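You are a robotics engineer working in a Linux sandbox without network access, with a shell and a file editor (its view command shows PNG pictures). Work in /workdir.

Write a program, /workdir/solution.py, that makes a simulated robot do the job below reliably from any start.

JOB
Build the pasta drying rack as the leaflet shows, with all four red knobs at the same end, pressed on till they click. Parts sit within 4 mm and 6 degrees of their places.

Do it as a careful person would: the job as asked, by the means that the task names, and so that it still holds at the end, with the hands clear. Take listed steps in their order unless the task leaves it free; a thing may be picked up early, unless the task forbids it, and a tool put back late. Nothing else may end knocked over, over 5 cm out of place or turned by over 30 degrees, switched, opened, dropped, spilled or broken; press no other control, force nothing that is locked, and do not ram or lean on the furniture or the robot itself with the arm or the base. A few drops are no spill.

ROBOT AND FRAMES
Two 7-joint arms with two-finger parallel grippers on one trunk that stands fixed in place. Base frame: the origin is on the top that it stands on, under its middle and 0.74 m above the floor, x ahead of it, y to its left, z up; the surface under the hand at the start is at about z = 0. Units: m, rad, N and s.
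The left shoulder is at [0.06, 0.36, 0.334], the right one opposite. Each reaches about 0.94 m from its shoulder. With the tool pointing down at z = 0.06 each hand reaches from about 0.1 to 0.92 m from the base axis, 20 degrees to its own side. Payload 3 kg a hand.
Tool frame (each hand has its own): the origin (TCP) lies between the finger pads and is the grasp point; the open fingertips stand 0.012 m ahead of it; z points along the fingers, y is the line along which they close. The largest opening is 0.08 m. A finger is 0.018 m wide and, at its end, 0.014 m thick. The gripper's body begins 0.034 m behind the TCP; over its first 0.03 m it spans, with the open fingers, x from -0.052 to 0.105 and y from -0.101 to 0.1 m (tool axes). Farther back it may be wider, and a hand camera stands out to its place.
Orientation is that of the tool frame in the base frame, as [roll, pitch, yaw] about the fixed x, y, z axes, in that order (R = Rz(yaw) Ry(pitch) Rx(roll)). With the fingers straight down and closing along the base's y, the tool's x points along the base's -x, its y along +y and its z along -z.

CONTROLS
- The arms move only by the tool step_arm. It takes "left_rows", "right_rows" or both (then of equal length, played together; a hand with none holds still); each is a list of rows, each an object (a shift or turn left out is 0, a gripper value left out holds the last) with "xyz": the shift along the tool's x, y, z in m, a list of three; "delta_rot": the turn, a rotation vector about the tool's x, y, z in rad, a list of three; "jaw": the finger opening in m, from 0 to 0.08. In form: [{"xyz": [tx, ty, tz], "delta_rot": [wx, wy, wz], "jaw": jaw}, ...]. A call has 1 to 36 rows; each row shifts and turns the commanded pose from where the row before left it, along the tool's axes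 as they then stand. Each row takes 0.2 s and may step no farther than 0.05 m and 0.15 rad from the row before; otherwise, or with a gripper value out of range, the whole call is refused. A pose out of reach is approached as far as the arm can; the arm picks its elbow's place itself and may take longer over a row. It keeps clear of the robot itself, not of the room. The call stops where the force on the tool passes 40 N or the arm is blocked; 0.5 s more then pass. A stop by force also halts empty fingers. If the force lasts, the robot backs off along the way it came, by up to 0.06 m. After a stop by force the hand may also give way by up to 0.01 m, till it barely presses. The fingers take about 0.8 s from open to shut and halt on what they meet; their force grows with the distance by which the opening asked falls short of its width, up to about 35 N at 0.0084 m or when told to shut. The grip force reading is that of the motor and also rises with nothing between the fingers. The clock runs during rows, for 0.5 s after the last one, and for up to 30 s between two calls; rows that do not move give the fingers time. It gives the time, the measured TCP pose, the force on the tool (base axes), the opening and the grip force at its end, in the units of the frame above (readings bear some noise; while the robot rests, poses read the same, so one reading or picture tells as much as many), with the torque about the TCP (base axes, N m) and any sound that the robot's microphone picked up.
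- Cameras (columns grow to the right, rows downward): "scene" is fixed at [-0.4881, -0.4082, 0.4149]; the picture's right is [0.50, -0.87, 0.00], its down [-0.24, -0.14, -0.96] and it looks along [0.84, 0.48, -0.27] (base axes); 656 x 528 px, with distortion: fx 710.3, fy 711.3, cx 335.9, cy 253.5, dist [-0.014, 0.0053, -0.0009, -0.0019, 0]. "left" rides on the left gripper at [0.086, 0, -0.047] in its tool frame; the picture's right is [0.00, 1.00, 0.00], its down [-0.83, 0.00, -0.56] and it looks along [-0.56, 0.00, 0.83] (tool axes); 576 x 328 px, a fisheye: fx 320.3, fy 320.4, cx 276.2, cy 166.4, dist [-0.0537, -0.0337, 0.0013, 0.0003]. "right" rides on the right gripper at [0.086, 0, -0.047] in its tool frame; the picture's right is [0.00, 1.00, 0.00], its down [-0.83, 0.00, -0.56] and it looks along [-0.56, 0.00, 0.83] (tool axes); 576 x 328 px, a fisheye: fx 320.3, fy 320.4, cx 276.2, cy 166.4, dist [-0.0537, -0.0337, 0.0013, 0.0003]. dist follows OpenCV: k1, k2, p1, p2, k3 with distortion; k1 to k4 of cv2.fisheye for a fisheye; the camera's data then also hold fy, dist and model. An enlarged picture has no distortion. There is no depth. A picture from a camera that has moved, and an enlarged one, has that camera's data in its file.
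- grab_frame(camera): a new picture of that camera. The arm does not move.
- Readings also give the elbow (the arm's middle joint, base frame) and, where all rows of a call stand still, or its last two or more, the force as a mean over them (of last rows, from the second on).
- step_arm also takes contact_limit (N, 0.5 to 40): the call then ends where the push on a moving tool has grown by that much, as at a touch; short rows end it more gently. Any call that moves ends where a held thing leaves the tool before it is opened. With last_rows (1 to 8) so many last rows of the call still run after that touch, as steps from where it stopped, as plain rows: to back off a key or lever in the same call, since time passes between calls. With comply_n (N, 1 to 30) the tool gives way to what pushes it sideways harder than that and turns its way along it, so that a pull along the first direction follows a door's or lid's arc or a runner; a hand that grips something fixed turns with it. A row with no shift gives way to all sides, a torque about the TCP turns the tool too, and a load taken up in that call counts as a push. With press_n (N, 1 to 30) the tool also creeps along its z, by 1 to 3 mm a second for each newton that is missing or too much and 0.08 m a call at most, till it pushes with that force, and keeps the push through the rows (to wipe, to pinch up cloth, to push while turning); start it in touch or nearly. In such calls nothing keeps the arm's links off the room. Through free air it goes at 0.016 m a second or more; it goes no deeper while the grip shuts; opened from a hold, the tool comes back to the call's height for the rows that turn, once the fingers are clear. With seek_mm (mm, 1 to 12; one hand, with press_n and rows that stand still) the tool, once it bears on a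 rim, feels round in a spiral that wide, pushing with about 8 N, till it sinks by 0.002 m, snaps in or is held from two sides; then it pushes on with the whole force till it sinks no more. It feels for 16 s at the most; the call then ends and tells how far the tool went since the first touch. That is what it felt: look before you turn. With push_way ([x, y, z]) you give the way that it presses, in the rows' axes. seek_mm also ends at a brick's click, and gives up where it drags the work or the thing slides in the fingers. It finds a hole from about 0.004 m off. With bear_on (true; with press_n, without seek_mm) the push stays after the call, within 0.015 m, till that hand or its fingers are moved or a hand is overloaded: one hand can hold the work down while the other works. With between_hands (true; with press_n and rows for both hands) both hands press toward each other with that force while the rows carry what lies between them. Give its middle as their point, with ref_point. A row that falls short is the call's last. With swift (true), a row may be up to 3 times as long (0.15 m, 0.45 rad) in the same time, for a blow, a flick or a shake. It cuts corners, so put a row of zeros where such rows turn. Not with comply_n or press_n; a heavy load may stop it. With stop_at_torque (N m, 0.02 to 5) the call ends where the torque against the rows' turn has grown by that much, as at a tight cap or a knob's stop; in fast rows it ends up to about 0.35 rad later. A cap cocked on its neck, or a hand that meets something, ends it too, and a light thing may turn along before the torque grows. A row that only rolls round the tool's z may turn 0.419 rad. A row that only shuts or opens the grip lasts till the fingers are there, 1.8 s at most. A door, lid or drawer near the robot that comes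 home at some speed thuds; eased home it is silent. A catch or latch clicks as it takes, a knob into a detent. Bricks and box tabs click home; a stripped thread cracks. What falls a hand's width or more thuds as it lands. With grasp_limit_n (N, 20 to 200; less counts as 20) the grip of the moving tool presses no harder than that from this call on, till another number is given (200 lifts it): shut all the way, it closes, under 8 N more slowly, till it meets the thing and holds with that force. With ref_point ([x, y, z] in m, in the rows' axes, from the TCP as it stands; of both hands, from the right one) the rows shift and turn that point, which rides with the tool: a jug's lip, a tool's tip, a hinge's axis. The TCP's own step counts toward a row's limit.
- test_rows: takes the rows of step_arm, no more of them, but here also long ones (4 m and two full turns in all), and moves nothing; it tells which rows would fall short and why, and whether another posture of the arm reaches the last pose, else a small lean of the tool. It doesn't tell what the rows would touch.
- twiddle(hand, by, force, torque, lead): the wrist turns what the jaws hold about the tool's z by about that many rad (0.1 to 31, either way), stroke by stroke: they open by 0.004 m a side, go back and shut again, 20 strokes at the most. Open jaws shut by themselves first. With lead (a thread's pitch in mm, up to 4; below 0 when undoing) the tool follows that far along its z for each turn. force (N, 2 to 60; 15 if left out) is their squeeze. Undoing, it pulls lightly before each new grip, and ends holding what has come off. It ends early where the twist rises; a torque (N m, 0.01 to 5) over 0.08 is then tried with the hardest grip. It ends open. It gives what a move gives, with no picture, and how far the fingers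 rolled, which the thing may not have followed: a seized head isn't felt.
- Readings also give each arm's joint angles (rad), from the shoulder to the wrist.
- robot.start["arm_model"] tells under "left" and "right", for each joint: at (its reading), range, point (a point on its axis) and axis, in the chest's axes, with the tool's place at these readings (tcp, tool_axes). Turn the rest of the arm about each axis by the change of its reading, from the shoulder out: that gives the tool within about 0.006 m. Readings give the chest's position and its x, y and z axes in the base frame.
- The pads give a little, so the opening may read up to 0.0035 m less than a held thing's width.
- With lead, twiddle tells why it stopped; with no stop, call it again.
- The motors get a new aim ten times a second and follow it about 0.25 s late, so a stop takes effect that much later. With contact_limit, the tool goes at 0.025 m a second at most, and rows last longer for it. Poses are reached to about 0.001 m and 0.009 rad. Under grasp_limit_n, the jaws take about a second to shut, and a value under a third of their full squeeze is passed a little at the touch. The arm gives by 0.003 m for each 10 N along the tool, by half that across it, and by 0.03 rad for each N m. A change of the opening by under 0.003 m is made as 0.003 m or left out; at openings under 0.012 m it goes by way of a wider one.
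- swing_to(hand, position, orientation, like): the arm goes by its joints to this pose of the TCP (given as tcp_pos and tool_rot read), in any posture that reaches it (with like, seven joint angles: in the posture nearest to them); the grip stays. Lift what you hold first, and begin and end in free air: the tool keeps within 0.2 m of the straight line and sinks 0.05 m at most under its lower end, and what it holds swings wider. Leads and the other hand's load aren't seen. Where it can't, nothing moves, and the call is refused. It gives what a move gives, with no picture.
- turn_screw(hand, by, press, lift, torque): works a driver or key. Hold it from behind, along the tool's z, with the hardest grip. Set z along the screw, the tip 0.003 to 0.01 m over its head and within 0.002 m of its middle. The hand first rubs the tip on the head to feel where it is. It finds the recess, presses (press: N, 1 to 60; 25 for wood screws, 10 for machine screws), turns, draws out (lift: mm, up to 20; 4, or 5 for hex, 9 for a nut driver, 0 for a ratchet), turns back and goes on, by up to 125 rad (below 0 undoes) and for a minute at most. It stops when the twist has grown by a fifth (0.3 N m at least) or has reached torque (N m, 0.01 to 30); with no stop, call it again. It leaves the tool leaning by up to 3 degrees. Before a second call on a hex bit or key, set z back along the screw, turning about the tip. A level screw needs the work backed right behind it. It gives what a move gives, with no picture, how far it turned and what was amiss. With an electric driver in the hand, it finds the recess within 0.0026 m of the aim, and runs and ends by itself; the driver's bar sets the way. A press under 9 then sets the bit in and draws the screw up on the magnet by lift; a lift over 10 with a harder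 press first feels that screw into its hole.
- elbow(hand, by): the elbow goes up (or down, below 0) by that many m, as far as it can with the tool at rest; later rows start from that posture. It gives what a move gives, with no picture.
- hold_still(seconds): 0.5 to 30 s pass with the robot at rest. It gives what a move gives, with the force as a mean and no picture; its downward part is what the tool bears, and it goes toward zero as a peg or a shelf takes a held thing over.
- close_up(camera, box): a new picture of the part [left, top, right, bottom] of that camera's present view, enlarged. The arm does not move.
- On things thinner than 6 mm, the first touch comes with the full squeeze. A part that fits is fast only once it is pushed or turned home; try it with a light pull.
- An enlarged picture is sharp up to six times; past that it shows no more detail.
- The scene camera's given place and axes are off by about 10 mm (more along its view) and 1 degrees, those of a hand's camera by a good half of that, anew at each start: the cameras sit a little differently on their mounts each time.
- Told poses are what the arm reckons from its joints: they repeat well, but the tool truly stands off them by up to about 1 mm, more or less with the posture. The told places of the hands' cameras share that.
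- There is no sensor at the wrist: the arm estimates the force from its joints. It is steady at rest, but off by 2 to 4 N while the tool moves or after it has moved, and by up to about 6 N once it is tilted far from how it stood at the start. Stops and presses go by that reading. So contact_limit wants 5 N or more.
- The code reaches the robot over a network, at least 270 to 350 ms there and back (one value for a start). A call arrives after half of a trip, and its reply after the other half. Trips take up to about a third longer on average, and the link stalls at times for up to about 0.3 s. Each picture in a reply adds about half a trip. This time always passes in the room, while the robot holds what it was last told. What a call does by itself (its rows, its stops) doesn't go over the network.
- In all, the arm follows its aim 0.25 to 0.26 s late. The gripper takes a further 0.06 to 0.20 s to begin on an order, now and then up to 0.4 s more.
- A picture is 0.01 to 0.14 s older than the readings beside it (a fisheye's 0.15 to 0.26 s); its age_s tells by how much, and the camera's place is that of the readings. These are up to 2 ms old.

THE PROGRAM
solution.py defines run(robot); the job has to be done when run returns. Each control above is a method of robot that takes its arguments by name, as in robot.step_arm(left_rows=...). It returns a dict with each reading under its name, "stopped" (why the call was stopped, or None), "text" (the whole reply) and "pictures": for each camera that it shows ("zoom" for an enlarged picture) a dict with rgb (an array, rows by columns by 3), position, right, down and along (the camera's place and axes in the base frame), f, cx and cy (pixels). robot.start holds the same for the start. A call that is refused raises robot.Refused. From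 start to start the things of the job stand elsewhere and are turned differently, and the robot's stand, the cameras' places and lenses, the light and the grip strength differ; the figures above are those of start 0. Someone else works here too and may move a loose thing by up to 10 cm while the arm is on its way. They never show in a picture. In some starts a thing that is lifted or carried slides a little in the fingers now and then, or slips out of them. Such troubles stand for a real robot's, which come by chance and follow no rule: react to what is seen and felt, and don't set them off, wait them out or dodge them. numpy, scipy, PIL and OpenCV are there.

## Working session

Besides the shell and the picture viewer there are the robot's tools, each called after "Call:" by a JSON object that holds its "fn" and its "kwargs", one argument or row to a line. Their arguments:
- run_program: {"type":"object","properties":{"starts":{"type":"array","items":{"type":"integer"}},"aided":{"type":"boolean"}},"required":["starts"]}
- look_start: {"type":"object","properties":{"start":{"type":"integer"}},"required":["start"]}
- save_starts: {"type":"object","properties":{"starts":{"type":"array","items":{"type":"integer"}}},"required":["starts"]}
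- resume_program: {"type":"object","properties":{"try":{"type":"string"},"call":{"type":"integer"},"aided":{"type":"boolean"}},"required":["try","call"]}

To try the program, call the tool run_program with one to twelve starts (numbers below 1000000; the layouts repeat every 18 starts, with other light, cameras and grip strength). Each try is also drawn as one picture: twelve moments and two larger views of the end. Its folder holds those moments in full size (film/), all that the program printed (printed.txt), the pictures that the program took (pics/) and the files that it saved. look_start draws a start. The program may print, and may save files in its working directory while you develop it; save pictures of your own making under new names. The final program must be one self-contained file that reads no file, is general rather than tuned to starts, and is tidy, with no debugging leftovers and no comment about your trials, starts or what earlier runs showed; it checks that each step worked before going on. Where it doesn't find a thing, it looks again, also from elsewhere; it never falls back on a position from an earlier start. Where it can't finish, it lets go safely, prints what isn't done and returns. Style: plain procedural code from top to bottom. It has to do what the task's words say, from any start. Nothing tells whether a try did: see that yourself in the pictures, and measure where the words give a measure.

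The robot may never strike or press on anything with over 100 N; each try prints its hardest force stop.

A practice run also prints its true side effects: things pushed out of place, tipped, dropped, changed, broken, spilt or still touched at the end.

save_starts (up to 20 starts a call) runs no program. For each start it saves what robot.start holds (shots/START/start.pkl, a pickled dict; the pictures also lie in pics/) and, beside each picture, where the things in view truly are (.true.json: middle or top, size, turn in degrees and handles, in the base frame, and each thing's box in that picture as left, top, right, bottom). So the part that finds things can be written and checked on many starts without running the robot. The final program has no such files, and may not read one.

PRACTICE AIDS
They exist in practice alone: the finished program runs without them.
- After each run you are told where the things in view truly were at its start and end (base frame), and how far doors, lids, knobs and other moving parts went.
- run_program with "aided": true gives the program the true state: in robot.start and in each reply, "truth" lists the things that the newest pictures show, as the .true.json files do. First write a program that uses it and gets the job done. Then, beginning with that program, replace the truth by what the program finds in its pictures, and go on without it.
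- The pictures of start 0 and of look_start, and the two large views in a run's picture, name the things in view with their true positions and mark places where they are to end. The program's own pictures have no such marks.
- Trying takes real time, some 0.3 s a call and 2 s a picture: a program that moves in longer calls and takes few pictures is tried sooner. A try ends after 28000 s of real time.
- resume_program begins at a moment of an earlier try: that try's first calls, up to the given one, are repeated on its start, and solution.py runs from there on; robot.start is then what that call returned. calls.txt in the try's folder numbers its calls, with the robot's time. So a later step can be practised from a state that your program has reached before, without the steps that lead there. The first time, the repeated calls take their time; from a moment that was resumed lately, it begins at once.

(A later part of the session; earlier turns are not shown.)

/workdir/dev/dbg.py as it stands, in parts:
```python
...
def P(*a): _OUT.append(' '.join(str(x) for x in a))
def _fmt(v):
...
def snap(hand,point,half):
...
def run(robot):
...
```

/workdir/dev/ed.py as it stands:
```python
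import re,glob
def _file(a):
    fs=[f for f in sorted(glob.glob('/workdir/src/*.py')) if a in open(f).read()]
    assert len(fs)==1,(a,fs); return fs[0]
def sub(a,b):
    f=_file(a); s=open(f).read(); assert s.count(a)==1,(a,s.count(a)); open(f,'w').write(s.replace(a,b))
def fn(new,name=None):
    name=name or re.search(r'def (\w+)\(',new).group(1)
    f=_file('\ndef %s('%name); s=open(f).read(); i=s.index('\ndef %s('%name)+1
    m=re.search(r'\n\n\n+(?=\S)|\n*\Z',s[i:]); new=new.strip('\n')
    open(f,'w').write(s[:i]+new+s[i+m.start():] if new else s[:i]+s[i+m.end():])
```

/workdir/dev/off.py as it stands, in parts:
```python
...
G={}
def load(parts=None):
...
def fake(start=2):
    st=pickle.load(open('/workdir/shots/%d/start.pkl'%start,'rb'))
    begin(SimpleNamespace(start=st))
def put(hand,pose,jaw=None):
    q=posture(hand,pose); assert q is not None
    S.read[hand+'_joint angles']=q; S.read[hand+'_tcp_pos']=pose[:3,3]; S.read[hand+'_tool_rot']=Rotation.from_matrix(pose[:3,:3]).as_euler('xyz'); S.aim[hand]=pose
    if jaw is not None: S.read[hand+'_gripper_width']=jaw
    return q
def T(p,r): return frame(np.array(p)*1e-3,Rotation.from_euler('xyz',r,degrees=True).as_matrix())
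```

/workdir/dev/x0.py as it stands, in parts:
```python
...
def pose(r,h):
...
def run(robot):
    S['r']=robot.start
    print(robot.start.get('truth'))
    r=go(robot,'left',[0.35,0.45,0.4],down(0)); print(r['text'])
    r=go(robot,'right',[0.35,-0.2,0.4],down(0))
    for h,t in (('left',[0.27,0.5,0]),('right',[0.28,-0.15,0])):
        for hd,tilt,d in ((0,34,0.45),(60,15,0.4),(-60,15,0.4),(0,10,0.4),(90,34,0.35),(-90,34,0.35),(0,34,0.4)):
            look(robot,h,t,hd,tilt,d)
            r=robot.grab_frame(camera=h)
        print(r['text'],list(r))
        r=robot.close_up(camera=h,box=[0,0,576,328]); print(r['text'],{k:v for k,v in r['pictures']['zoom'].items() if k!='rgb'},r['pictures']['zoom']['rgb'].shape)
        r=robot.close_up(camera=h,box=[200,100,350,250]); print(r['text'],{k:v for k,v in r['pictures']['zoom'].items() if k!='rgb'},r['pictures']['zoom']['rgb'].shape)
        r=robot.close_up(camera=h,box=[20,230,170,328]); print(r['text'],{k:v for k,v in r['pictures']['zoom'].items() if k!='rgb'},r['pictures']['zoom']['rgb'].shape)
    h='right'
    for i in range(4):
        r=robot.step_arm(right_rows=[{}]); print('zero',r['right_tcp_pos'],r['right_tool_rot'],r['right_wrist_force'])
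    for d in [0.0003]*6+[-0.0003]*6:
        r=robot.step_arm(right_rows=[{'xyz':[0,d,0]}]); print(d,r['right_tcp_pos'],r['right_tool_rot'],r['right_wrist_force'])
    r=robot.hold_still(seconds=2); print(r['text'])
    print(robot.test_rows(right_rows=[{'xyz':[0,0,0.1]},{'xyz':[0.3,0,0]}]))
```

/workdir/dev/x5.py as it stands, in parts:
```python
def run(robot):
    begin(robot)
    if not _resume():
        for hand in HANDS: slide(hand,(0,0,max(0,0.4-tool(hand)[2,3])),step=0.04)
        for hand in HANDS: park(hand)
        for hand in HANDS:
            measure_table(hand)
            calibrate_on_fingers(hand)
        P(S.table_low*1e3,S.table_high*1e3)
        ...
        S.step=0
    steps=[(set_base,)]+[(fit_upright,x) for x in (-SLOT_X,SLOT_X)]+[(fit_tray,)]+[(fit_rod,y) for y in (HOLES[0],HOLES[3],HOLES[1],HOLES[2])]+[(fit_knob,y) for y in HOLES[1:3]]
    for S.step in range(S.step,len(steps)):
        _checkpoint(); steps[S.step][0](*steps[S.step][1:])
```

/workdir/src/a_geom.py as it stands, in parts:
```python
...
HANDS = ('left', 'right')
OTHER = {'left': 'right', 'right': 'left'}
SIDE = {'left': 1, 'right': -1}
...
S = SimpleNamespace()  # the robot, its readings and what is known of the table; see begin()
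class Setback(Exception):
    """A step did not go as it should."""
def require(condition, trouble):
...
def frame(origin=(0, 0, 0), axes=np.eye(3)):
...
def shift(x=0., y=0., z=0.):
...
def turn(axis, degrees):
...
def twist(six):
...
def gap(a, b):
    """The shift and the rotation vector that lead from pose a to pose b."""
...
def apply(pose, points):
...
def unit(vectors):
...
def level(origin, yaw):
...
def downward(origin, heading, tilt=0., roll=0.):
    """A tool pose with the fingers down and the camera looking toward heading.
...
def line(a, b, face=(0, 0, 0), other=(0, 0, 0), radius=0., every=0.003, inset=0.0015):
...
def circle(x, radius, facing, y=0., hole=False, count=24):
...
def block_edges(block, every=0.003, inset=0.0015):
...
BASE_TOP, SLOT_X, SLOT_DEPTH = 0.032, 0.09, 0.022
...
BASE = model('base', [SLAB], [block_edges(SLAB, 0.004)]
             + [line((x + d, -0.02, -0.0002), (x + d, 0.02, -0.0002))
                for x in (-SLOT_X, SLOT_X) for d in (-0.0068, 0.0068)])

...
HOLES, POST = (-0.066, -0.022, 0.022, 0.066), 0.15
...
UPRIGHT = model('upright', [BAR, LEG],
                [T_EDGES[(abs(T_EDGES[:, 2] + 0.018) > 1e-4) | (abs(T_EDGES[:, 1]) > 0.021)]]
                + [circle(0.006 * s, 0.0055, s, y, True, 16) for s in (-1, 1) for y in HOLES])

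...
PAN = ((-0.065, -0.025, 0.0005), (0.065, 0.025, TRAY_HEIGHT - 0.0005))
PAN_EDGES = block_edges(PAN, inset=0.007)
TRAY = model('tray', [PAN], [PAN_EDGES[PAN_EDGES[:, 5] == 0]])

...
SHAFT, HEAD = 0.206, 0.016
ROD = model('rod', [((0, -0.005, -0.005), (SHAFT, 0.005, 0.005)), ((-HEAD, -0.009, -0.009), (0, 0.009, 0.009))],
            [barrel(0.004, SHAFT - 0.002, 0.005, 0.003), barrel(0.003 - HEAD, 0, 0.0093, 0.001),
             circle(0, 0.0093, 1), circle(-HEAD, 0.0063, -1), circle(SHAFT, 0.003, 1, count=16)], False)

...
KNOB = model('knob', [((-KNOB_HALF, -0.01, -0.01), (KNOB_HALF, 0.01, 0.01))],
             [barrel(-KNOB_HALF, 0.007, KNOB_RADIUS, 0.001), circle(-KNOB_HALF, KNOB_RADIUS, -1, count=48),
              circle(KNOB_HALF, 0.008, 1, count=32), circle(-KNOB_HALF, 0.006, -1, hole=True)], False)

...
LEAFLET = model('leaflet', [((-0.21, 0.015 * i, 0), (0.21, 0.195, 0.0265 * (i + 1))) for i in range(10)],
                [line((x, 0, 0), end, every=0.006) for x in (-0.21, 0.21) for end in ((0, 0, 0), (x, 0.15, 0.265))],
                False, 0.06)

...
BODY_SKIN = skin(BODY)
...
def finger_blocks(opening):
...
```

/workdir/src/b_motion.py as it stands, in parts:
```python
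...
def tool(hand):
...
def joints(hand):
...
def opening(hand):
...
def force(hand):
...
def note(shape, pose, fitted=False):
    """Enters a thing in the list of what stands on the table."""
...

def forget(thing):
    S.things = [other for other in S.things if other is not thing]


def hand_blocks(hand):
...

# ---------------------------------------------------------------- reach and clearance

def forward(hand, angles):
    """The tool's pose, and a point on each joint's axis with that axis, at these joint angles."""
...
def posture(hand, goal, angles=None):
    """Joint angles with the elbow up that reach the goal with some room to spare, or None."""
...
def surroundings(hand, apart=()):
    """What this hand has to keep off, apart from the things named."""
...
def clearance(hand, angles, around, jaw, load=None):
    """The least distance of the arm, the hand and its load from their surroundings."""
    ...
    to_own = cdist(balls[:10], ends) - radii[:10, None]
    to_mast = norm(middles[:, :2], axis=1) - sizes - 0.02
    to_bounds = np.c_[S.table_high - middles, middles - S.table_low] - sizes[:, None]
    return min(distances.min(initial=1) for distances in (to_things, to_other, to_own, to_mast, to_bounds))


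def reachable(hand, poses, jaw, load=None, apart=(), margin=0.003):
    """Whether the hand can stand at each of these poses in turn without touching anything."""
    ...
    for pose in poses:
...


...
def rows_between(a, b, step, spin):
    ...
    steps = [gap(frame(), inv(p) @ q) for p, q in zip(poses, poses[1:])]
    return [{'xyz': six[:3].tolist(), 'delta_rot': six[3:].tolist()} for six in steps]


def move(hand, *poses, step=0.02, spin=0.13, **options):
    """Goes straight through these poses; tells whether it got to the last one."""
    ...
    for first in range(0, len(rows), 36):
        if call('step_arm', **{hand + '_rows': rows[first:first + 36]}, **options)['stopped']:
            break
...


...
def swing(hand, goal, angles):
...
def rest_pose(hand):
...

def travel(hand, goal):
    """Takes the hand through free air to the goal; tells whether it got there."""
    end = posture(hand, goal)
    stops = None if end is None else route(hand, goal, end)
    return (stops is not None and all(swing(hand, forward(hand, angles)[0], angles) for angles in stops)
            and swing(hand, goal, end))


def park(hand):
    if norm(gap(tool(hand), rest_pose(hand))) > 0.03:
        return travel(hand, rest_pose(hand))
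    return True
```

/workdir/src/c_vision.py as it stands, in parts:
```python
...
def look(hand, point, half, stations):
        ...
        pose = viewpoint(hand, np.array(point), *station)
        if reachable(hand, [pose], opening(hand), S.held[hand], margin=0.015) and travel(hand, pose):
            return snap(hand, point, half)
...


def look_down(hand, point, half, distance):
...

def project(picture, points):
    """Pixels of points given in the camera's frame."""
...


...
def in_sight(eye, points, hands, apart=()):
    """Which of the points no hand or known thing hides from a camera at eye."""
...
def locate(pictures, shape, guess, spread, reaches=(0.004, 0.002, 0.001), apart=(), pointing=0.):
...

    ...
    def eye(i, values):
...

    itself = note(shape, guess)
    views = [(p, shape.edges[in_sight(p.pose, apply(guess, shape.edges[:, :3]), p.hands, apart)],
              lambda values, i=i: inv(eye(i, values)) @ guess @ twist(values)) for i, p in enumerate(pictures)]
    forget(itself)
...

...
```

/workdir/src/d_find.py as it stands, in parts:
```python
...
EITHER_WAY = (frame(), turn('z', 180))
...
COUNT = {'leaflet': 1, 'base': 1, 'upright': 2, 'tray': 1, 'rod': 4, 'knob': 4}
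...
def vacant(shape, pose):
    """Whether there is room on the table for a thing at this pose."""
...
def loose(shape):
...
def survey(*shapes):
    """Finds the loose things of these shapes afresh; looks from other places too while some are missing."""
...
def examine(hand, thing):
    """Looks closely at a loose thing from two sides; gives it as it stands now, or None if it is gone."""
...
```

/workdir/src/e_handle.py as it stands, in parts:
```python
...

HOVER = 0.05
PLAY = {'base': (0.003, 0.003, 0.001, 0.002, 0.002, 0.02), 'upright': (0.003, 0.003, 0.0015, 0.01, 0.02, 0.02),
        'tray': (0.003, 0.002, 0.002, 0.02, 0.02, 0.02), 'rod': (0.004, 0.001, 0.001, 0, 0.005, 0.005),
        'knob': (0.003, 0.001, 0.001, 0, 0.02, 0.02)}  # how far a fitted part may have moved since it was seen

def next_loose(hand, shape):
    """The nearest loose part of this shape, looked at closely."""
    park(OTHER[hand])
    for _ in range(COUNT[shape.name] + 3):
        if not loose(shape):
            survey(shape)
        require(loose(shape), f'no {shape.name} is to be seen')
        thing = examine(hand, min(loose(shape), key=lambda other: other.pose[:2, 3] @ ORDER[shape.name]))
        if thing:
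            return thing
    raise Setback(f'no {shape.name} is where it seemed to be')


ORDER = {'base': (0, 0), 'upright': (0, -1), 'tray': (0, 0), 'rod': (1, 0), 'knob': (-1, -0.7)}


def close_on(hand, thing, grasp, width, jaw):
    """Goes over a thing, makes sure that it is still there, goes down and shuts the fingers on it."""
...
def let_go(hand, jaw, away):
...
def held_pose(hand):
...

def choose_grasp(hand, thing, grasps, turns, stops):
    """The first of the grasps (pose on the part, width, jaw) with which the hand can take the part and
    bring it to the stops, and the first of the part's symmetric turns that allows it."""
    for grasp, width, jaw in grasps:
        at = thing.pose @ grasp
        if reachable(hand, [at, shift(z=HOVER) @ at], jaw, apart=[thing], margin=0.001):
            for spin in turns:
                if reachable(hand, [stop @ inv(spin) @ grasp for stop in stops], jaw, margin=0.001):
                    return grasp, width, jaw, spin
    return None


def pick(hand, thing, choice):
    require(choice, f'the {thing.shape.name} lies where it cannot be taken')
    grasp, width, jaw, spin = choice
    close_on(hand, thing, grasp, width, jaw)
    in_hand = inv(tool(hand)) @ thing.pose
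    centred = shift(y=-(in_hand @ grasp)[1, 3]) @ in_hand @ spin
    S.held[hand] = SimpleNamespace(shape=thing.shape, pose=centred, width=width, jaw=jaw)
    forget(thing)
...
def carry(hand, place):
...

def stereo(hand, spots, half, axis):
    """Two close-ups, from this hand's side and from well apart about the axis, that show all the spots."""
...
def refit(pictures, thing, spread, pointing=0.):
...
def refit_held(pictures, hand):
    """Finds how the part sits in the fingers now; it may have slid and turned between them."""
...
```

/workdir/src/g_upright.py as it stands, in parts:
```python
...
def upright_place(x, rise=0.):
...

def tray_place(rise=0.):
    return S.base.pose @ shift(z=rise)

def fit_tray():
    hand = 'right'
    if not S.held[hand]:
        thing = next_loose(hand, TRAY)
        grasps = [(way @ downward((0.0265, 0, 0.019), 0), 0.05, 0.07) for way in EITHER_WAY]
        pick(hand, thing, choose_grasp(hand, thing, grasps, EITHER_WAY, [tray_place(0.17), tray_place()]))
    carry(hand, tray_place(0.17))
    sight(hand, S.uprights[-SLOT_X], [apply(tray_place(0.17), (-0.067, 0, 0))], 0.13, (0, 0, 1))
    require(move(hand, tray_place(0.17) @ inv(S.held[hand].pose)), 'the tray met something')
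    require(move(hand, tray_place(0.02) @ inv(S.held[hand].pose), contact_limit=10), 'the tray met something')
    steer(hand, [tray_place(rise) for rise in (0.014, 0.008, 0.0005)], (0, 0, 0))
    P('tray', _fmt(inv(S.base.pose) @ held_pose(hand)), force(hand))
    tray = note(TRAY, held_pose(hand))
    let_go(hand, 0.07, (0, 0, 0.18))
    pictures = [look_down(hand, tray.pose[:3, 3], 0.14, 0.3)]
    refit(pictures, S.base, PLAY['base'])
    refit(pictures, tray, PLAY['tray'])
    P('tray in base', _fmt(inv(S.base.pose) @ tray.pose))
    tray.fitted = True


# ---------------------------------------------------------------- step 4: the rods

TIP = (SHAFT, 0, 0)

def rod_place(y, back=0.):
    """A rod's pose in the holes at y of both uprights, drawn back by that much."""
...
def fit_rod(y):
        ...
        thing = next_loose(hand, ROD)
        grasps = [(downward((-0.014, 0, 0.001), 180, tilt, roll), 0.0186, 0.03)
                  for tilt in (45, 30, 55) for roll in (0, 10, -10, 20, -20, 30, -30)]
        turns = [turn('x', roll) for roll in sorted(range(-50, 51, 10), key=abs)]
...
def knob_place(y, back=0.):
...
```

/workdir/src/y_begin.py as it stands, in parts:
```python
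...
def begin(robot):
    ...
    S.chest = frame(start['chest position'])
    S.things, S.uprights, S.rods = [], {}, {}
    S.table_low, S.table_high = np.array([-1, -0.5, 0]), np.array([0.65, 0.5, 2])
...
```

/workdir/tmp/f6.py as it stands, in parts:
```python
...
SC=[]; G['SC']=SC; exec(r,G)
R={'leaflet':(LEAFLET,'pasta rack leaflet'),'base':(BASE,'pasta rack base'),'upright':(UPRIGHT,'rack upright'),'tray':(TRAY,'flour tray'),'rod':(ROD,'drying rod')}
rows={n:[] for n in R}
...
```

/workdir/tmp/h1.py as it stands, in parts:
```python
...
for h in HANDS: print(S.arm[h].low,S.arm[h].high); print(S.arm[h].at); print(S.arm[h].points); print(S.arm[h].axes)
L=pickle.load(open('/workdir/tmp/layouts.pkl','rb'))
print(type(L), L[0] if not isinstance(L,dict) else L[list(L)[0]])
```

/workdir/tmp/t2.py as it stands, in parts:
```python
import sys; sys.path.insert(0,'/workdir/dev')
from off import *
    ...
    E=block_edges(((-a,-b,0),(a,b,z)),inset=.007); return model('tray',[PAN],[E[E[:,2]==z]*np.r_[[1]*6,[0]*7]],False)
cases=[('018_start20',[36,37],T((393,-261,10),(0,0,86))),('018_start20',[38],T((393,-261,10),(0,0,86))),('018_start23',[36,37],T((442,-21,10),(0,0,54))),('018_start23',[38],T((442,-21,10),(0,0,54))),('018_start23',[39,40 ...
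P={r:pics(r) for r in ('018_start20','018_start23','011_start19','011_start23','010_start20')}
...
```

```bash
cd /workdir && cat > tmp/e2.py <<'E'
import sys; sys.path.insert(0,'/workdir/dev')
from ed import *
fn('''
def model(name, blocks, edges, hides=False, glossy=False, every=0.013):
    """A shape. One that hides is taken to block the view; of a glossy one only the colour is trusted."""
    blocks = np.array(blocks)
    low, high = blocks.min((0, 1)), blocks.max((0, 1))
    return SimpleNamespace(name=name, blocks=blocks, edges=np.vstack(edges), hides=hides, glossy=glossy,
                           skin=skin(blocks, every), middle=(low + high) / 2, radius=norm(high - low) / 2,
                           core=skin(0.6 * blocks + 0.4 * blocks.mean(1, keepdims=True), every / 2))
''')
sub("for d in (-0.0068, 0.0068)])","for d in (-0.0068, 0.0068)], hides=True)")
sub("for s in (-1, 1) for y in HOLES])","for s in (-1, 1) for y in HOLES], hides=True)")
sub('''PAN_EDGES = block_edges(PAN, inset=0.007)
TRAY = model('tray', [PAN], [PAN_EDGES[PAN_EDGES[:, 5] == 0]])''','''RIM = [(0.0647 * x, 0.0247 * y, 0.0151) for x, y in ((1, 1), (-1, 1), (-1, -1), (1, -1))]
TRAY = model('tray', [PAN], [line(RIM[i - 1], RIM[i], inset=0.007) for i in range(4)], glossy=True)''')
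sub("count=16)], False)","count=16)])")
sub("hole=True)], False)","hole=True)])")
sub("                False, 0.06)","                every=0.06)")
sub('''def project(picture''','''def in_hue(picture):
    """The picture without its shadows and highlights."""
    rgb = picture.rgb + 4
    return SimpleNamespace(**{**vars(picture), 'rgb': 400 * rgb / rgb.sum(2, keepdims=True)})


def project(picture''')
sub("    views = [(p, shape.edges[in_sight(p.pose, apply(guess, shape.edges[:, :3]), p.hands, apart)],\n","    views = [(in_hue(p) if shape.glossy else p,\n              shape.edges[in_sight(p.pose, apply(guess, shape.edges[:, :3]), p.hands, apart)],\n")
fn('''
def fit_tray():
    hand = 'right'
    if not S.held[hand]:
        thing = next_loose(hand, TRAY)
        grasps = [(way @ downward((TRAY_GRIP + off / 1000, 0, 0.017), 0), 0.05, 0.068)
                  for off in sorted(range(-18, 19, 2), key=abs) for way in EITHER_WAY]
        pick(hand, thing, choose_grasp(hand, thing, grasps, EITHER_WAY, [tray_place(0.17)]))
    carry(hand, tray_place(0.17))
    refit_held([snap(hand, held_pose(hand)[:3, 3], 0.08)], hand)
    x, _, z = inv(S.held[hand].pose)[:3, 3]
    x = np.sign(x) * np.clip(abs(x), TRAY_GRIP - 0.003, TRAY_GRIP + 0.003)
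    down = tray_place() @ downward((x, 0, z), 90 - 90 * np.sign(x))
    require(move(hand, shift(z=0.17) @ down) and move(hand, shift(z=0.02) @ down, contact_limit=10), 'the tray met something')
    move(hand, down, step=0.003, contact_limit=10)
    P('tray', _fmt(inv(S.base.pose) @ held_pose(hand)), force(hand))
    tray = note(TRAY, held_pose(hand))
    let_go(hand, 0.068, (0, 0, 0.18))
    pictures = [look_down(hand, tray.pose[:3, 3], 0.14, 0.3)]
    refit(pictures, S.base, PLAY['base'])
    refit(pictures, tray, PLAY['tray'])
    P('tray in base', _fmt(inv(S.base.pose) @ tray.pose))
    tray.fitted = True
''')
sub("def tray_place(","TRAY_GRIP = 0.0265  # held this far off its middle, the hand and its camera fit between the uprights\n\n\ndef tray_place(")
sub("for tilt in (45, 30, 55) for roll","for tilt in (30, 45, 20, 10, 0, 55) for roll")
E
python3 tmp/e2.py; cat >> dev/off.py <<'E'
def state(run,n):
    class Un(pickle.Unpickler):
        def persistent_load(self,n): return G[n.upper()]
    fake(int(run.split('start')[1])%18); vars(S).update(Un(open('/workdir/runs/%s/state%d.pkl'%(run,n),'rb')).load())
    for h in HANDS: put(h,S.aim[h])
def why(hand,pose,jaw,load=None,apart=()):
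    q=posture(hand,pose)
    if q is None: return 'no posture'
    import inspect
    out={}
    def prof(fr,ev,arg):
        if ev=='return' and fr.f_code.co_name=='clearance':
            for k,v in fr.f_locals.items():
                if k.startswith('to_') and v.min()<.02: out[k]=(round(float(v.min())*1e3,1),[int(i) for i in np.unravel_index(v.argmin(),v.shape)],v.shape)
    sys.setprofile(prof); clearance(hand,q,surroundings(hand,apart),jaw,load); sys.setprofile(None)
    return out
E
cat > tmp/t3.py <<'E'
import sys; sys.path.insert(0,'/workdir/dev')
from off import *
state('018_start20',137); put('right',rest_pose('right'))
th=min(loose(ROD),key=lambda t:t.pose[0,3]); print(th.pose)
for tilt in (0,20,30,45):
  for roll in (0,20,-20):
    g=downward((-0.014, 0, 0.001), 180, tilt, roll)
    print(tilt,roll,why('left',th.pose@g,.03,apart=[th]),'|',[why('left',rod_place(-.066,b)@g,.03) for b in (.236,.004)])
state('018_start28',31); put('left',rest_pose('left'))
print(why('right',T((135,159,95),(180,0,0)),.08),why('right',T((135,159,200),(180,0,0)),.08))
E
python3 tmp/t3.py
```

```text
[[-0.212  0.977 -0.     0.262]
 [-0.977 -0.212 -0.     0.458]
 [-0.     0.     1.     0.027]
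 [ 0.     0.     0.     1.   ]]
0 0 no posture | ['no posture', 'no posture']
0 20 {'to_things': (-3.4, [13, 215], (37, 930)), 'to_bounds': (7.5, [883, 5], (930, 6))} | [{}, {'to_things': (-3.5, [23, 256], (39, 930))}]
0 -20 no posture | ['no posture', 'no posture']
20 0 {'to_things': (6.1, [11, 891], (37, 930)), 'to_bounds': (14.5, [849, 5], (930, 6))} | ['no posture', 'no posture']
20 20 {'to_things': (-3.0, [11, 907], (37, 930)), 'to_bounds': (5.2, [879, 5], (930, 6))} | [{}, {'to_things': (5.7, [23, 883], (39, 930))}]
20 -20 {'to_things': (10.2, [11, 879], (37, 930)), 'to_bounds': (-0.6, [929, 1], (930, 6))} | ['no posture', 'no posture']
30 0 {'to_things': (6.5, [11, 891], (37, 930)), 'to_bounds': (-23.0, [929, 1], (930, 6))} | ['no posture', 'no posture']
30 20 {'to_things': (-2.3, [11, 907], (37, 930)), 'to_bounds': (-6.6, [929, 1], (930, 6))} | [{}, {'to_things': (4.6, [23, 883], (39, 930))}]
30 -20 {'to_things': (9.5, [11, 879], (37, 930)), 'to_bounds': (-39.3, [929, 1], (930, 6))} | ['no posture', 'no posture']
45 0 {'to_things': (7.4, [11, 891], (37, 930)), 'to_bounds': (-75.6, [929, 1], (930, 6))} | [{'to_bounds': (16.1, [929, 1], (930, 6))}, 'no posture']
45 20 {'to_things': (2.6, [11, 907], (37, 930)), 'to_bounds': (-62.3, [929, 1], (930, 6))} | [{'to_bounds': (16.5, [929, 1], (930, 6))}, {'to_things': (3.7, [23, 883], (39, 930))}]
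45 -20 {'to_things': (9.4, [11, 879], (37, 930)), 'to_bounds': (-88.9, [929, 1], (930, 6))} | ['no posture', 'no posture']
{'to_other': (12.8, [5, 928], (35, 930)), 'to_mast': (7.4, [922], (930,))} {'to_other': (-33.4, [5, 522], (35, 930)), 'to_mast': (-0.8, [922], (930,))}
```

```bash
cd /workdir && cat > dev/kin.py <<'E'
# kinematic stand-in: python3 dev/kin.py LAYOUT... [-v]
import sys,os; os.environ['OMP_NUM_THREADS']='1'; os.environ['OPENBLAS_NUM_THREADS']='1'; sys.path.insert(0,'/workdir/dev')
from off import *
import time, traceback
cv2.setNumThreads(1)
LAY=pickle.load(open('/workdir/tmp/layouts.pkl','rb'))
def layout(k):
    L=LAY[k]; get=lambda n:[t for t in L if n in t['name']]
    def board(name,part,rel,dyaw):
        b=get(name)
        if b: return level((*b[0]['centre'][:2],0),b[0]['yaw'])
        ps=get(part); yaw=(ps[0]['yaw']+dyaw)%180-180
        return level((*np.mean([p['centre'][:2] for p in ps],0),0),yaw)@shift(-rel)
    U=board('upright board','rack upright',.0775,0); R=board('rod board','drying rod',0,90)
    b=get('rack base')[0]; l=get('leaflet')[0]; t=get('tray')[0]
    th=[(LEAFLET,level((*l['centre'][:2],0),l['yaw'])@shift(y=-.096)),(BASE,level((*b['centre'][:2],BASE_TOP),b['yaw'])),(TRAY,level((*t['centre'][:2],.01),t['yaw']))]
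    th+=[(UPRIGHT,U@shift(x,0,.16)) for x in (.045,.11)]+[(ROD,R@shift(-.095,y,.027)) for y in (-.075,-.025,.025,.075)]+[(KNOB,U@shift(x,y,.021)) for x in (-.1,-.04) for y in (-.085,-.025)]
    yh=np.clip(round((U[1,3]+.318)/.05)*.05,0,.2)+.628
    return th,U,R,yh,(.678 if k in (0,10) else .72)
class Robot:
    class Refused(Exception): pass
    def __init__(s,k): s.start=pickle.load(open('/workdir/shots/%d/start.pkl'%k,'rb')); s.n=0; s.worst=[]
    def at(s,h,q):
        p=forward(h,q)[0]; return {h+'_joint angles':q,h+'_tcp_pos':p[:3,3],h+'_tool_rot':Rotation.from_matrix(p[:3,:3]).as_euler('xyz')}
    def swing_to(s,hand,position,orientation,like):
        s.n+=1; return dict(s.at(hand,np.array(like)),stopped=None,text='')
    def hold_still(s,**k): return dict(stopped=None,text='')
    def step_arm(s,**k):
        s.n+=1; out=dict(stopped=None,text='click' if 'left_rows' in k and 'right_rows' in k else '')
        for h in HANDS:
            p,q=tool(h),joints(h)
            for r in k.get(h+'_rows',[]):
                if 'jaw' in r: out[h+'_gripper_width']=r['jaw'] or W[0]
                p=p@twist(np.r_[r.get('xyz',[0]*3),r.get('delta_rot',[0]*3)])
                for i in range(30):
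                    pose,pts,ax=forward(h,q); e=gap(pose,p)
                    if norm(e)<1e-6: break
                    J=np.vstack([np.cross(ax,pose[:3,3]-pts).T,ax.T]); q=np.clip(q+np.linalg.pinv(J)@e,S.arm[h].low-.03,S.arm[h].high+.03)
                if norm(e)>2e-3: OUT.append('   SHORT %s %.1f'%(h,norm(e)*1e3))
                if 'xyz' in r:
                    c=clearance(h,q,surroundings(h),opening(h))
                    if c<.0005: s.worst.append((round(c*1e3,1),[f.name for f in traceback.extract_stack() if f.name not in ('call','move','slide','step_arm','g')][-1]))
            if h+'_rows' in k: out.update(s.at(h,q))
        return out
W=[0]; OUT=[]
def patch(name):
    def d(f): f.orig=G.get(name); G[name]=f; return f
    return d
@patch('snap')
def _(hand,point,half): return SimpleNamespace(hand=hand,tool=tool(hand),pose=tool(hand)@S.eye[hand],hands=[hand_blocks(h) for h in HANDS])
@patch('locate')
def _(pictures,shape,guess,*a,**k): return guess,1.
@patch('fit')
def _(views,spread,reaches): return np.zeros(len(spread)),1.
@patch('calibrate_on_fingers')
def _(hand): return True
@patch('measure_table')
def _(hand): G['look_down'](hand,(.38,.36*SIDE[hand],0),.39,.55); S.table_high[:2]=CUR[4],CUR[3]; S.table_low[1]=CUR[3]-1.388
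@patch('detect')
def _(pictures,shape,*a,**k): return [note(sh,p) for sh,p in TRUE if sh is shape and G['missing'](sh) and not any(t.shape is sh and norm(t.pose[:3,3]-p[:3,3])<.003 for t in S.things)]
@patch('clutter')
def _(picture,base):
    pts=[apply(P_,block_edges(((-a,-b,0),(a,b,.01)))[:,:3]) for P_,a,b in ((CUR[1],.14,.12),(CUR[2],.135,.11))]
    pts+=[apply(t.pose,t.shape.edges[::3,:3]) for t in S.things if t is not base]
    pts+=[circle(0,.085,1,count=60)[:,[1,2,0]]+S.arm[h].points[0]*(1,1,0) for h in HANDS]+[circle(0,.05,1)[:,[1,2,0]]]
    pts=np.vstack(pts); return pts[pts[:,2]<.06,:2]
@patch('close_on')
def _co(hand,thing,grasp,width,jaw,*a):
    W[0]=width
    try: _co.orig(hand,thing,grasp,width,jaw,*a)
    finally: W[0]=0
    TRUE[:]=[(s,p) for s,p in TRUE if not (s is thing.shape and norm(p[:3,3]-thing.pose[:3,3])<.003)]
def eul(p): return np.rint(Rotation.from_matrix(p[:3,:3]).as_euler('xyz',degrees=True)).astype(int).tolist()
@patch('choose_grasp')
def _cg(hand,thing,*a,**k):
    r=_cg.orig(hand,thing,*a,**k)
    if r: OUT.append('%s %s%s%s'%(hand[0],thing.shape.name[0],eul(r[0]@turn('y',180)),eul(r[3])))
    return r
G['P']=lambda *a:None; G['_fmt']=lambda a:''; G['_FLIM']=[0]; G['_resume']=lambda:False; G['_checkpoint']=lambda:None; G['print']=lambda *a:OUT.append('PRINT '+' '.join(map(str,a)))
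if os.path.exists('/workdir/dev/kinx.py'): exec(open('/workdir/dev/kinx.py').read())
if 'run' not in G: exec(open('/workdir/dev/x5.py').read(),G)
def one(k):
    global CUR,TRUE
    CUR=layout(k); TRUE=list(CUR[0]); OUT.clear(); r=Robot(k); t=time.time()
    try: G['run'](r)
    except Setback as e: OUT.append('SETBACK %s %s'%(e,[f.name for f in traceback.extract_tb(e.__traceback__)][2:]))
    except Exception: OUT.append(traceback.format_exc())
    w={}
    for c,n in r.worst: w[n]=min(w.get(n,9),float(c))
    return '%d: %.0fs %d calls base %s %s\n   %s'%(k,time.time()-t,r.n,np.rint(S.base.pose[:2,3]*1e3),w,' '.join(OUT).replace(', ',','))
if __name__=='__main__':
    from multiprocessing import Pool
    ks=[int(a) for a in sys.argv[1:]] or range(18)
    with Pool(os.cpu_count(),maxtasksperchild=1) as p:
        for o in p.imap(one,ks): print(o,flush=True)
E
cat > tmp/e3.py <<'E'
import sys; sys.path.insert(0,'/workdir/dev')
from ed import *
sub('''        grasps = [(downward((-0.014, 0, 0.001), 180, tilt, roll), 0.0186, 0.03)
                  for tilt in (30, 45, 20, 10, 0, 55) for roll in (0, 10, -10, 20, -20, 30, -30)]''',
'''        grasps = [(downward((-0.0115, 0, 0), 180, tilt, roll) @ shift(z=-0.002) @ way, 0.0186, 0.029)
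                  for roll in (0, 10, -10, 20, -20, 30) for tilt in (10, 20, 30, 45, 0, 60) for way in EITHER_WAY[::-1]]''')
sub("    to_mast = norm(middles[:, :2], axis=1) - sizes - 0.02\n","    to_mast = norm(middles[:, :2], axis=1) - sizes - 0.01\n")
E
python3 tmp/e3.py; nproc; time python3 dev/kin.py
```

```text
2
0: 9s 72 calls base [345. 130.] {'run': -44.0, 'close_on': -0.0}
   r u[0,20,90][0,0,0] r u[0,30,90][0,0,0] r t[0,0,0][0,0,180] SETBACK the way to the tray is blocked ['fit_tray','pick','_co','close_on','require']
1: 14s 253 calls base [370. 150.] {'steer': -1.8, 'let_go': -0.0, 'fit_knob': -0.1}
   r u[0,0,90][0,0,0] r u[0,0,90][0,0,0] r t[0,0,180][0,0,0] l r[0,-10,0][20,0,0] l r[0,-10,0][0,0,0] l r[0,-10,0][10,0,0] l r[0,-20,0][0,0,0] r k[0,0,180][0,0,0] r k[0,0,180][0,0,0]
2: 19s 230 calls base [370.  25.] {'fit_knob': -0.1}
   r u[0,20,90][0,0,0] r u[0,20,90][0,0,0] r t[0,0,0][0,0,180] l r[-11,-20,4][10,0,0] l r[0,-20,0][0,0,0] l r[0,-10,0][10,0,0] l r[21,-19,-7][20,0,0] r k[10,0,180][0,0,0] SETBACK the knob lies where it cannot be taken ['fit_knob','pick','require']
3: 8s 87 calls base [370.  30.] {}
   r u[0,20,90][0,0,0] r u[0,20,90][0,0,0] r t[0,0,0][0,0,180] SETBACK the rod lies where it cannot be taken ['fit_rod','pick','require']
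4: 13s 179 calls base [350. 115.] {'run': -52.4, 'steer': -1.8}
   r u[0,10,90][0,0,0] r u[0,10,90][0,0,0] r t[0,0,0][0,0,180] l r[0,-30,0][30,0,0] l r[0,-20,0][0,0,0] l r[0,-20,0][10,0,0] l r[0,-30,0][0,0,0] SETBACK the way to the rod is blocked ['fit_rod','pick','_co','close_on','require']
5: 15s 252 calls base [370. 205.] {'run': -58.5, 'steer': -1.8, 'let_go': -0.0, 'fit_knob': -0.1}
   r u[0,0,90][0,0,0] r u[0,10,90][0,0,0] r t[0,0,0][0,0,180] l r[0,-10,0][20,0,0] l r[0,-10,0][0,0,0] l r[0,-10,0][10,0,0] l r[0,-20,0][0,0,0] r k[0,0,180][0,0,0] r k[0,0,180][0,0,0]
6: 14s 250 calls base [370. 120.] {'run': -9.9, 'steer': 0.2, 'fit_knob': -0.1}
   r u[0,0,90][0,0,0] r u[0,10,90][0,0,0] r t[0,0,0][0,0,180] l r[-12,-29,6][10,0,0] l r[0,-20,0][0,0,0] l r[0,-10,0][10,0,0] l r[0,-20,0][0,0,0] r k[0,0,180][0,0,0] r k[0,0,180][0,0,0]
7: 6s 78 calls base [415.  70.] {}
   r u[0,10,90][0,0,0] r u[0,20,90][0,0,0] r t[0,0,0][0,0,180] SETBACK the tray could not be carried over ['fit_tray','carry','require']
8: 15s 251 calls base [370. 140.] {'run': -17.5, 'steer': -1.8, 'let_go': -0.0, 'fit_knob': -0.1}
   r u[0,10,90][0,0,0] r u[0,10,90][0,0,0] r t[0,0,0][0,0,180] l r[0,-10,0][20,0,0] l r[0,-10,0][0,0,0] l r[0,-10,0][10,0,0] l r[0,-20,0][0,0,0] r k[0,0,180][0,0,0] r k[0,0,180][0,0,0]
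9: 15s 254 calls base [390. 135.] {'run': -5.3, 'steer': -1.8, 'let_go': -0.0, 'fit_knob': -0.1}
   r u[0,0,90][0,0,0] r u[0,20,90][0,0,0] r t[0,0,0][0,0,180] l r[0,-10,0][20,0,0] l r[0,-10,0][0,0,0] l r[0,-10,0][10,0,0] l r[-10,0,180][10,0,0] r k[0,0,180][0,0,0] r k[0,0,180][0,0,0]
10: 2s 15 calls base [136. 159.] {}
   SETBACK the way to the base is blocked ['set_base','_co','close_on','require']
11: 13s 252 calls base [370. 150.] {'steer': 0.2, 'fit_knob': -0.1}
   r u[0,10,90][0,0,0] r u[0,10,90][0,0,0] r t[0,0,0][0,0,180] l r[0,-30,0][20,0,0] l r[0,-10,0][0,0,0] l r[0,-10,0][10,0,0] l r[0,-20,0][0,0,0] r k[0,0,180][0,0,0] r k[0,0,180][0,0,0]
12: 16s 254 calls base [305.  70.] {'steer': -0.2, 'fit_knob': -0.1}
   r u[0,10,90][0,0,0] r u[0,10,90][0,0,0] r t[0,0,0][0,0,180] l r[0,45,180][40,0,0] l r[0,-30,0][0,0,0] l r[0,-30,0][40,0,0] l r[0,45,180][40,0,0] r k[0,0,180][0,0,0] r k[10,0,180][0,0,0]
13: 8s 92 calls base [370.  -0.] {}
   r u[0,20,90][0,0,0] r u[0,10,90][0,0,0] r t[0,0,0][0,0,180] SETBACK the rod lies where it cannot be taken ['fit_rod','pick','require']
14: 15s 253 calls base [345. 130.] {'run': -17.7, 'steer': -0.2, 'fit_knob': -0.1}
   r u[0,0,90][0,0,0] r u[0,0,90][0,0,0] r t[0,0,0][0,0,180] l r[0,45,180][30,0,0] l r[0,-20,0][0,0,0] l r[0,-20,0][20,0,0] l r[0,-20,0][0,0,0] r k[0,0,180][0,0,0] r k[0,0,180][0,0,0]
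15: 7s 89 calls base [370.  60.] {'run': -52.9}
   r u[0,20,90][0,0,0] r u[0,20,90][0,0,0] r t[0,0,0][0,0,180] SETBACK the rod lies where it cannot be taken ['fit_rod','pick','require']
16: 16s 255 calls base [370.  -0.] {'run': -61.2, 'fit_knob': -0.1}
      SHORT right 3.2 r u[0,0,90][0,0,0] r u[0,0,90][0,0,0] r t[0,0,0][0,0,180] l r[0,-20,0][20,0,0] l r[0,-10,0][0,0,0] l r[0,-10,0][10,0,0] l r[11,-20,-4][10,0,0] r k[0,0,180][0,0,0] r k[10,0,180][0,0,0]
17: 5s 73 calls base [345. 105.] {}
   r u[0,20,90][0,0,0] r u[0,20,90][0,0,0] r t[0,0,0][0,0,180] SETBACK the way to the tray is blocked ['fit_tray','pick','_co','close_on','require']
real	1m49.085s
user	3m14.508s
sys	0m2.695s
```

```bash
cd /workdir && cat > tmp/e4.py <<'E'
import sys; sys.path.insert(0,'/workdir/dev')
from ed import *
fn('''
def ladder(hand, pose, angles, room):
    """Rungs (pose, joint angles, clearance) by which the hand can climb from a pose into the open."""
    rungs = [(pose, angles, room(angles))]
    while len(rungs) < 14 and rungs[-1][0][2, 3] < 0.5:
        pose, angles, clear = rungs[-1]
        for way in ((0, 0, 1), (1, 0, 1), (-1, 0, 1), (0, -SIDE[hand], 1), (0, SIDE[hand], 1), (1, 0, 0)):
            step = frame(0.035 * unit(np.array(way))) @ pose
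            bent = posture(hand, step, angles)
            if bent is not None and room(bent) > min(0.015, max(clear, rungs[0][2]) - 0.001):
                rungs.append((step, bent, room(bent)))
                break
        else:
            break
    return rungs


def route(hand, goal, end):
    """The rungs up from the hand's place and down to the goal between which it can swing, or None."""
    around = surroundings(hand)

    def room(angles):
        return clearance(hand, angles, around, opening(hand), S.held[hand])

    def clear(first, last):
        length = abs(last[1] - first[1]).max()
        shares = sorted(np.linspace(0, 1, 2 + int(length / 0.07))[1:-1], key=lambda share: share * 8.1 % 1)
        return all(room(first[1] + share * (last[1] - first[1])) + 0.002
                   > min(0.017, first[2] + 0.02 * length * share, last[2] + 0.02 * length * (1 - share))
                   for share in shares)

    up, down = ladder(hand, S.aim[hand], joints(hand), room), ladder(hand, goal, end, room)
    for i, j in sorted(product(range(len(up)), range(len(down))), key=sum):
        if min(up[i][2], down[j][2]) > 0.008 and clear(up[i], down[j]):
            return up[:i + 1], down[j::-1]
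    return None
''','route')
fn('''
def travel(hand, goal):
    """Takes the hand through free air to the goal; tells whether it got there."""
    end = posture(hand, goal)
    way = None if end is None else route(hand, goal, end)
    if way is None:
        return False
    up, down = ([rung[0] for rung in rungs[1:]] for rungs in way)
    return ((not up or move(hand, *up, step=0.04)) and swing(hand, *way[1][0][:2])
            and (not down or move(hand, *down)))
''')
fn('''
def next_loose(hand, shape):
    """The loose part of this shape that lies farthest from the hand's shoulder, looked at closely."""
    park(OTHER[hand])
    for _ in range(COUNT[shape.name] + 3):
        if not loose(shape):
            survey(shape)
        require(loose(shape), f'no {shape.name} is to be seen')
        thing = examine(hand, max(loose(shape), key=lambda other: norm(other.pose[:2, 3] - S.arm[hand].points[0, :2])))
        if thing:
            return thing
    raise Setback(f'no {shape.name} is where it seemed to be')
''')
sub("ORDER = {'base': (0, 0), 'upright': (0, -1), 'tray': (0, 0), 'rod': (1, 0), 'knob': (-1, -0.7)}\n\n\n","")
fn('''
def choose_grasp(hand, thing, grasps, turns, stops):
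    """The first of the grasps (pose on the part, width, jaw) with which the hand can take the part and
    bring it to the stops, and the first of the part's symmetric turns that allows it."""
    def fits(pose, grasp, jaw):
        lowest = apply(pose, thing.shape.edges[:, :3])[:, 2].min()
        floor = SUPPORT[thing.shape.name] * (lowest > 0.005)
        return (apply(pose @ grasp, skin(finger_blocks(jaw), 1))[:, 2].min() > floor + 0.0005
                and apply(pose @ grasp, BODY_SKIN)[:, 2].min() > floor + 0.015)

    for grasp, width, jaw in grasps:
        at = thing.pose @ grasp
        if fits(thing.pose, grasp, jaw) and reachable(hand, [shift(z=HOVER) @ at, at], jaw, [thing]):
            for spin in turns:
                ends = [stop @ inv(spin) for stop in stops]
                if fits(ends[-1], grasp, jaw) and reachable(hand, [end @ grasp for end in ends], jaw, [thing]):
                    return grasp, width, jaw, spin
    return None
''')
sub("def reachable(hand, poses, jaw, load=None, apart=(), margin=0.003):","def reachable(hand, poses, jaw, apart=(), margin=0.001, load=None):")
sub("opening(hand), S.held[hand], margin=0.015)","opening(hand), margin=0.015, load=S.held[hand])")
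sub("HOVER = 0.05\n","HOVER = 0.05\nSUPPORT = {'upright': 0.01, 'tray': 0.01, 'rod': 0.01, 'knob': 0.0145}  # height of a part's board or cradle\n")
sub("    forget(thing)\n    lifted =","    forget(thing)\n    S.emptied.append(thing)\n    lifted =")
sub("S.things, S.uprights, S.rods = [], {}, {}","S.things, S.emptied, S.uprights, S.rods = [], [], {}, {}")
sub('''def stereo(''','''def put_down(hand, place):
    carry(hand, shift(z=HOVER) @ place)
    down = place @ inv(S.held[hand].pose)
    if move(hand, shift(z=0.02) @ down):
        move(hand, down, step=0.003, contact_limit=8)
    note(S.held[hand].shape, held_pose(hand))
    let_go(hand, S.held[hand].jaw, (0, 0, HOVER))


def round_grasps(x, width, tilts, rolls):
    """Grasps across a round part at x, with the wrist leaning back along it by tilt and round it by roll."""
    return [(downward((x, 0, 0), 180, tilt, roll) @ shift(z=-short) @ way, width, width + 0.009)
            for roll, tilt, short, way in product(rolls, tilts, (0.002, 0.0055, 0.0075), EITHER_WAY[::-1])]


def rolls(limit):
    return [turn('x', roll) for roll in sorted(range(-limit, limit + 1, 10), key=abs)]


def rehandle(thing, grasps, turns):
    """Has either hand move a part that lies awkwardly to a place from which one was taken before."""
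    places = [old.pose for old in S.emptied if old.shape is thing.shape and vacant(old.shape, old.pose)]
    for place, hand in product(places, HANDS):
        park(OTHER[hand])
        choice = choose_grasp(hand, thing, grasps, turns, [shift(z=HOVER) @ place, place])
        if choice:
            pick(hand, thing, choice)
            return put_down(hand, place)
    raise Setback(f'the {thing.shape.name} lies where it cannot be taken')


def fetch(hand, shape, stops, grasps, turns, other_grasps=()):
    """Takes a loose part, unless it is in the hand already, so that it can be brought to the stops."""
    for _ in range(3):
        if S.held[hand]:
            return
        thing = next_loose(hand, shape)
        choice = choose_grasp(hand, thing, grasps, turns, stops)
        if choice:
            return pick(hand, thing, choice)
        rehandle(thing, other_grasps or grasps, turns)
    raise Setback(f'the {shape.name} cannot be held as it has to be')


def stereo(''')
sub("    require(choice, f'the {thing.shape.name} lies where it cannot be taken')\n","")
s=open('src/g_upright.py').read()
import re
def blk(start,new):
    global s
    i=s.index("    if not S.held[hand]:\n        thing = next_loose(hand, %s)"%start); j=s.index("    carry(",i); s=s[:i]+new+s[j:]
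blk('UPRIGHT','''    grasps = [(way @ downward((0, 0, 0.004), 90, tilt), 0.012, 0.034)
              for tilt in (0, 10, 20, 30) for way in EITHER_WAY]
    fetch(hand, UPRIGHT, [upright_place(x, 0.05), upright_place(x)], grasps, EITHER_WAY)
''')
blk('TRAY','''    grasps = [(way @ downward((TRAY_GRIP + off / 1000, 0, 0.017), 0), 0.05, 0.068)
              for off in sorted(range(-18, 19, 2), key=abs) for way in EITHER_WAY]
    fetch(hand, TRAY, [tray_place(0.17)], grasps, EITHER_WAY)
''')
blk('ROD','''    fetch(hand, ROD, [rod_place(y, back) for back in (SHAFT + 0.025, 0.15, 0.08, 0.003)],
          round_grasps(-0.0115, 0.0186, (10, 20, 30, 45, 0), (0, 10, -10)), rolls(50),
          round_grasps(0.09, 0.01, (0, -20, 20, -35, 35), (0,)))
''')
blk('KNOB','''    fetch(hand, KNOB, [knob_place(y, 0.06), knob_place(y, 0.002)],
          [g for g in round_grasps(0.002, 0.022, (0, -15, -30), (0,)) if g[0][0, 0] > 0], rolls(40),
          round_grasps(0, 0.022, (0, 15, -15, 30, -30), (0,)))
''')
open('src/g_upright.py','w').write(s)
E
python3 tmp/e4.py; sed -i 's/for y in (HOLES\[0\],HOLES\[3\],HOLES\[1\],HOLES\[2\])/for y in HOLES/; s/HOLES\[1:3\]/HOLES/' dev/x5.py; time python3 dev/kin.py 0 2 3 4 7 10 13 15 17 12
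```

```text
multiprocessing.pool.RemoteTraceback: 
"""
Traceback (most recent call last):
  File "/workdir/dev/kin.py", line 90, in one
    return '%d: %.0fs %d calls base %s %s\n   %s'%(k,time.time()-t,r.n,np.rint(S.base.pose[:2,3]*1e3),w,' '.join(OUT).replace(', ',','))
                                                                               ^^^^^^
AttributeError: 'types.SimpleNamespace' object has no attribute 'base'
"""

The above exception was the direct cause of the following exception:

Traceback (most recent call last):
  File "/workdir/dev/kin.py", line 95, in <module>
    for o in p.imap(one,ks): print(o,flush=True)
             ~~~~~~^^^^^^^^
AttributeError: 'types.SimpleNamespace' object has no attribute 'base'

real	0m1.016s
user	0m1.317s
sys	0m0.168s
```

```bash
cd /workdir && sed -i "s/np.rint(S.base.pose\[:2,3\]\*1e3),w/np.rint(S.base.pose[:2,3]*1e3) if getattr(S,'base',None) else None,w/" dev/kin.py; python3 dev/kin.py 0
```

```text
0: 1s 2 calls base None {'run': -44.0}
   SETBACK the left hand found no place to look from ['_','look_down','look']
```

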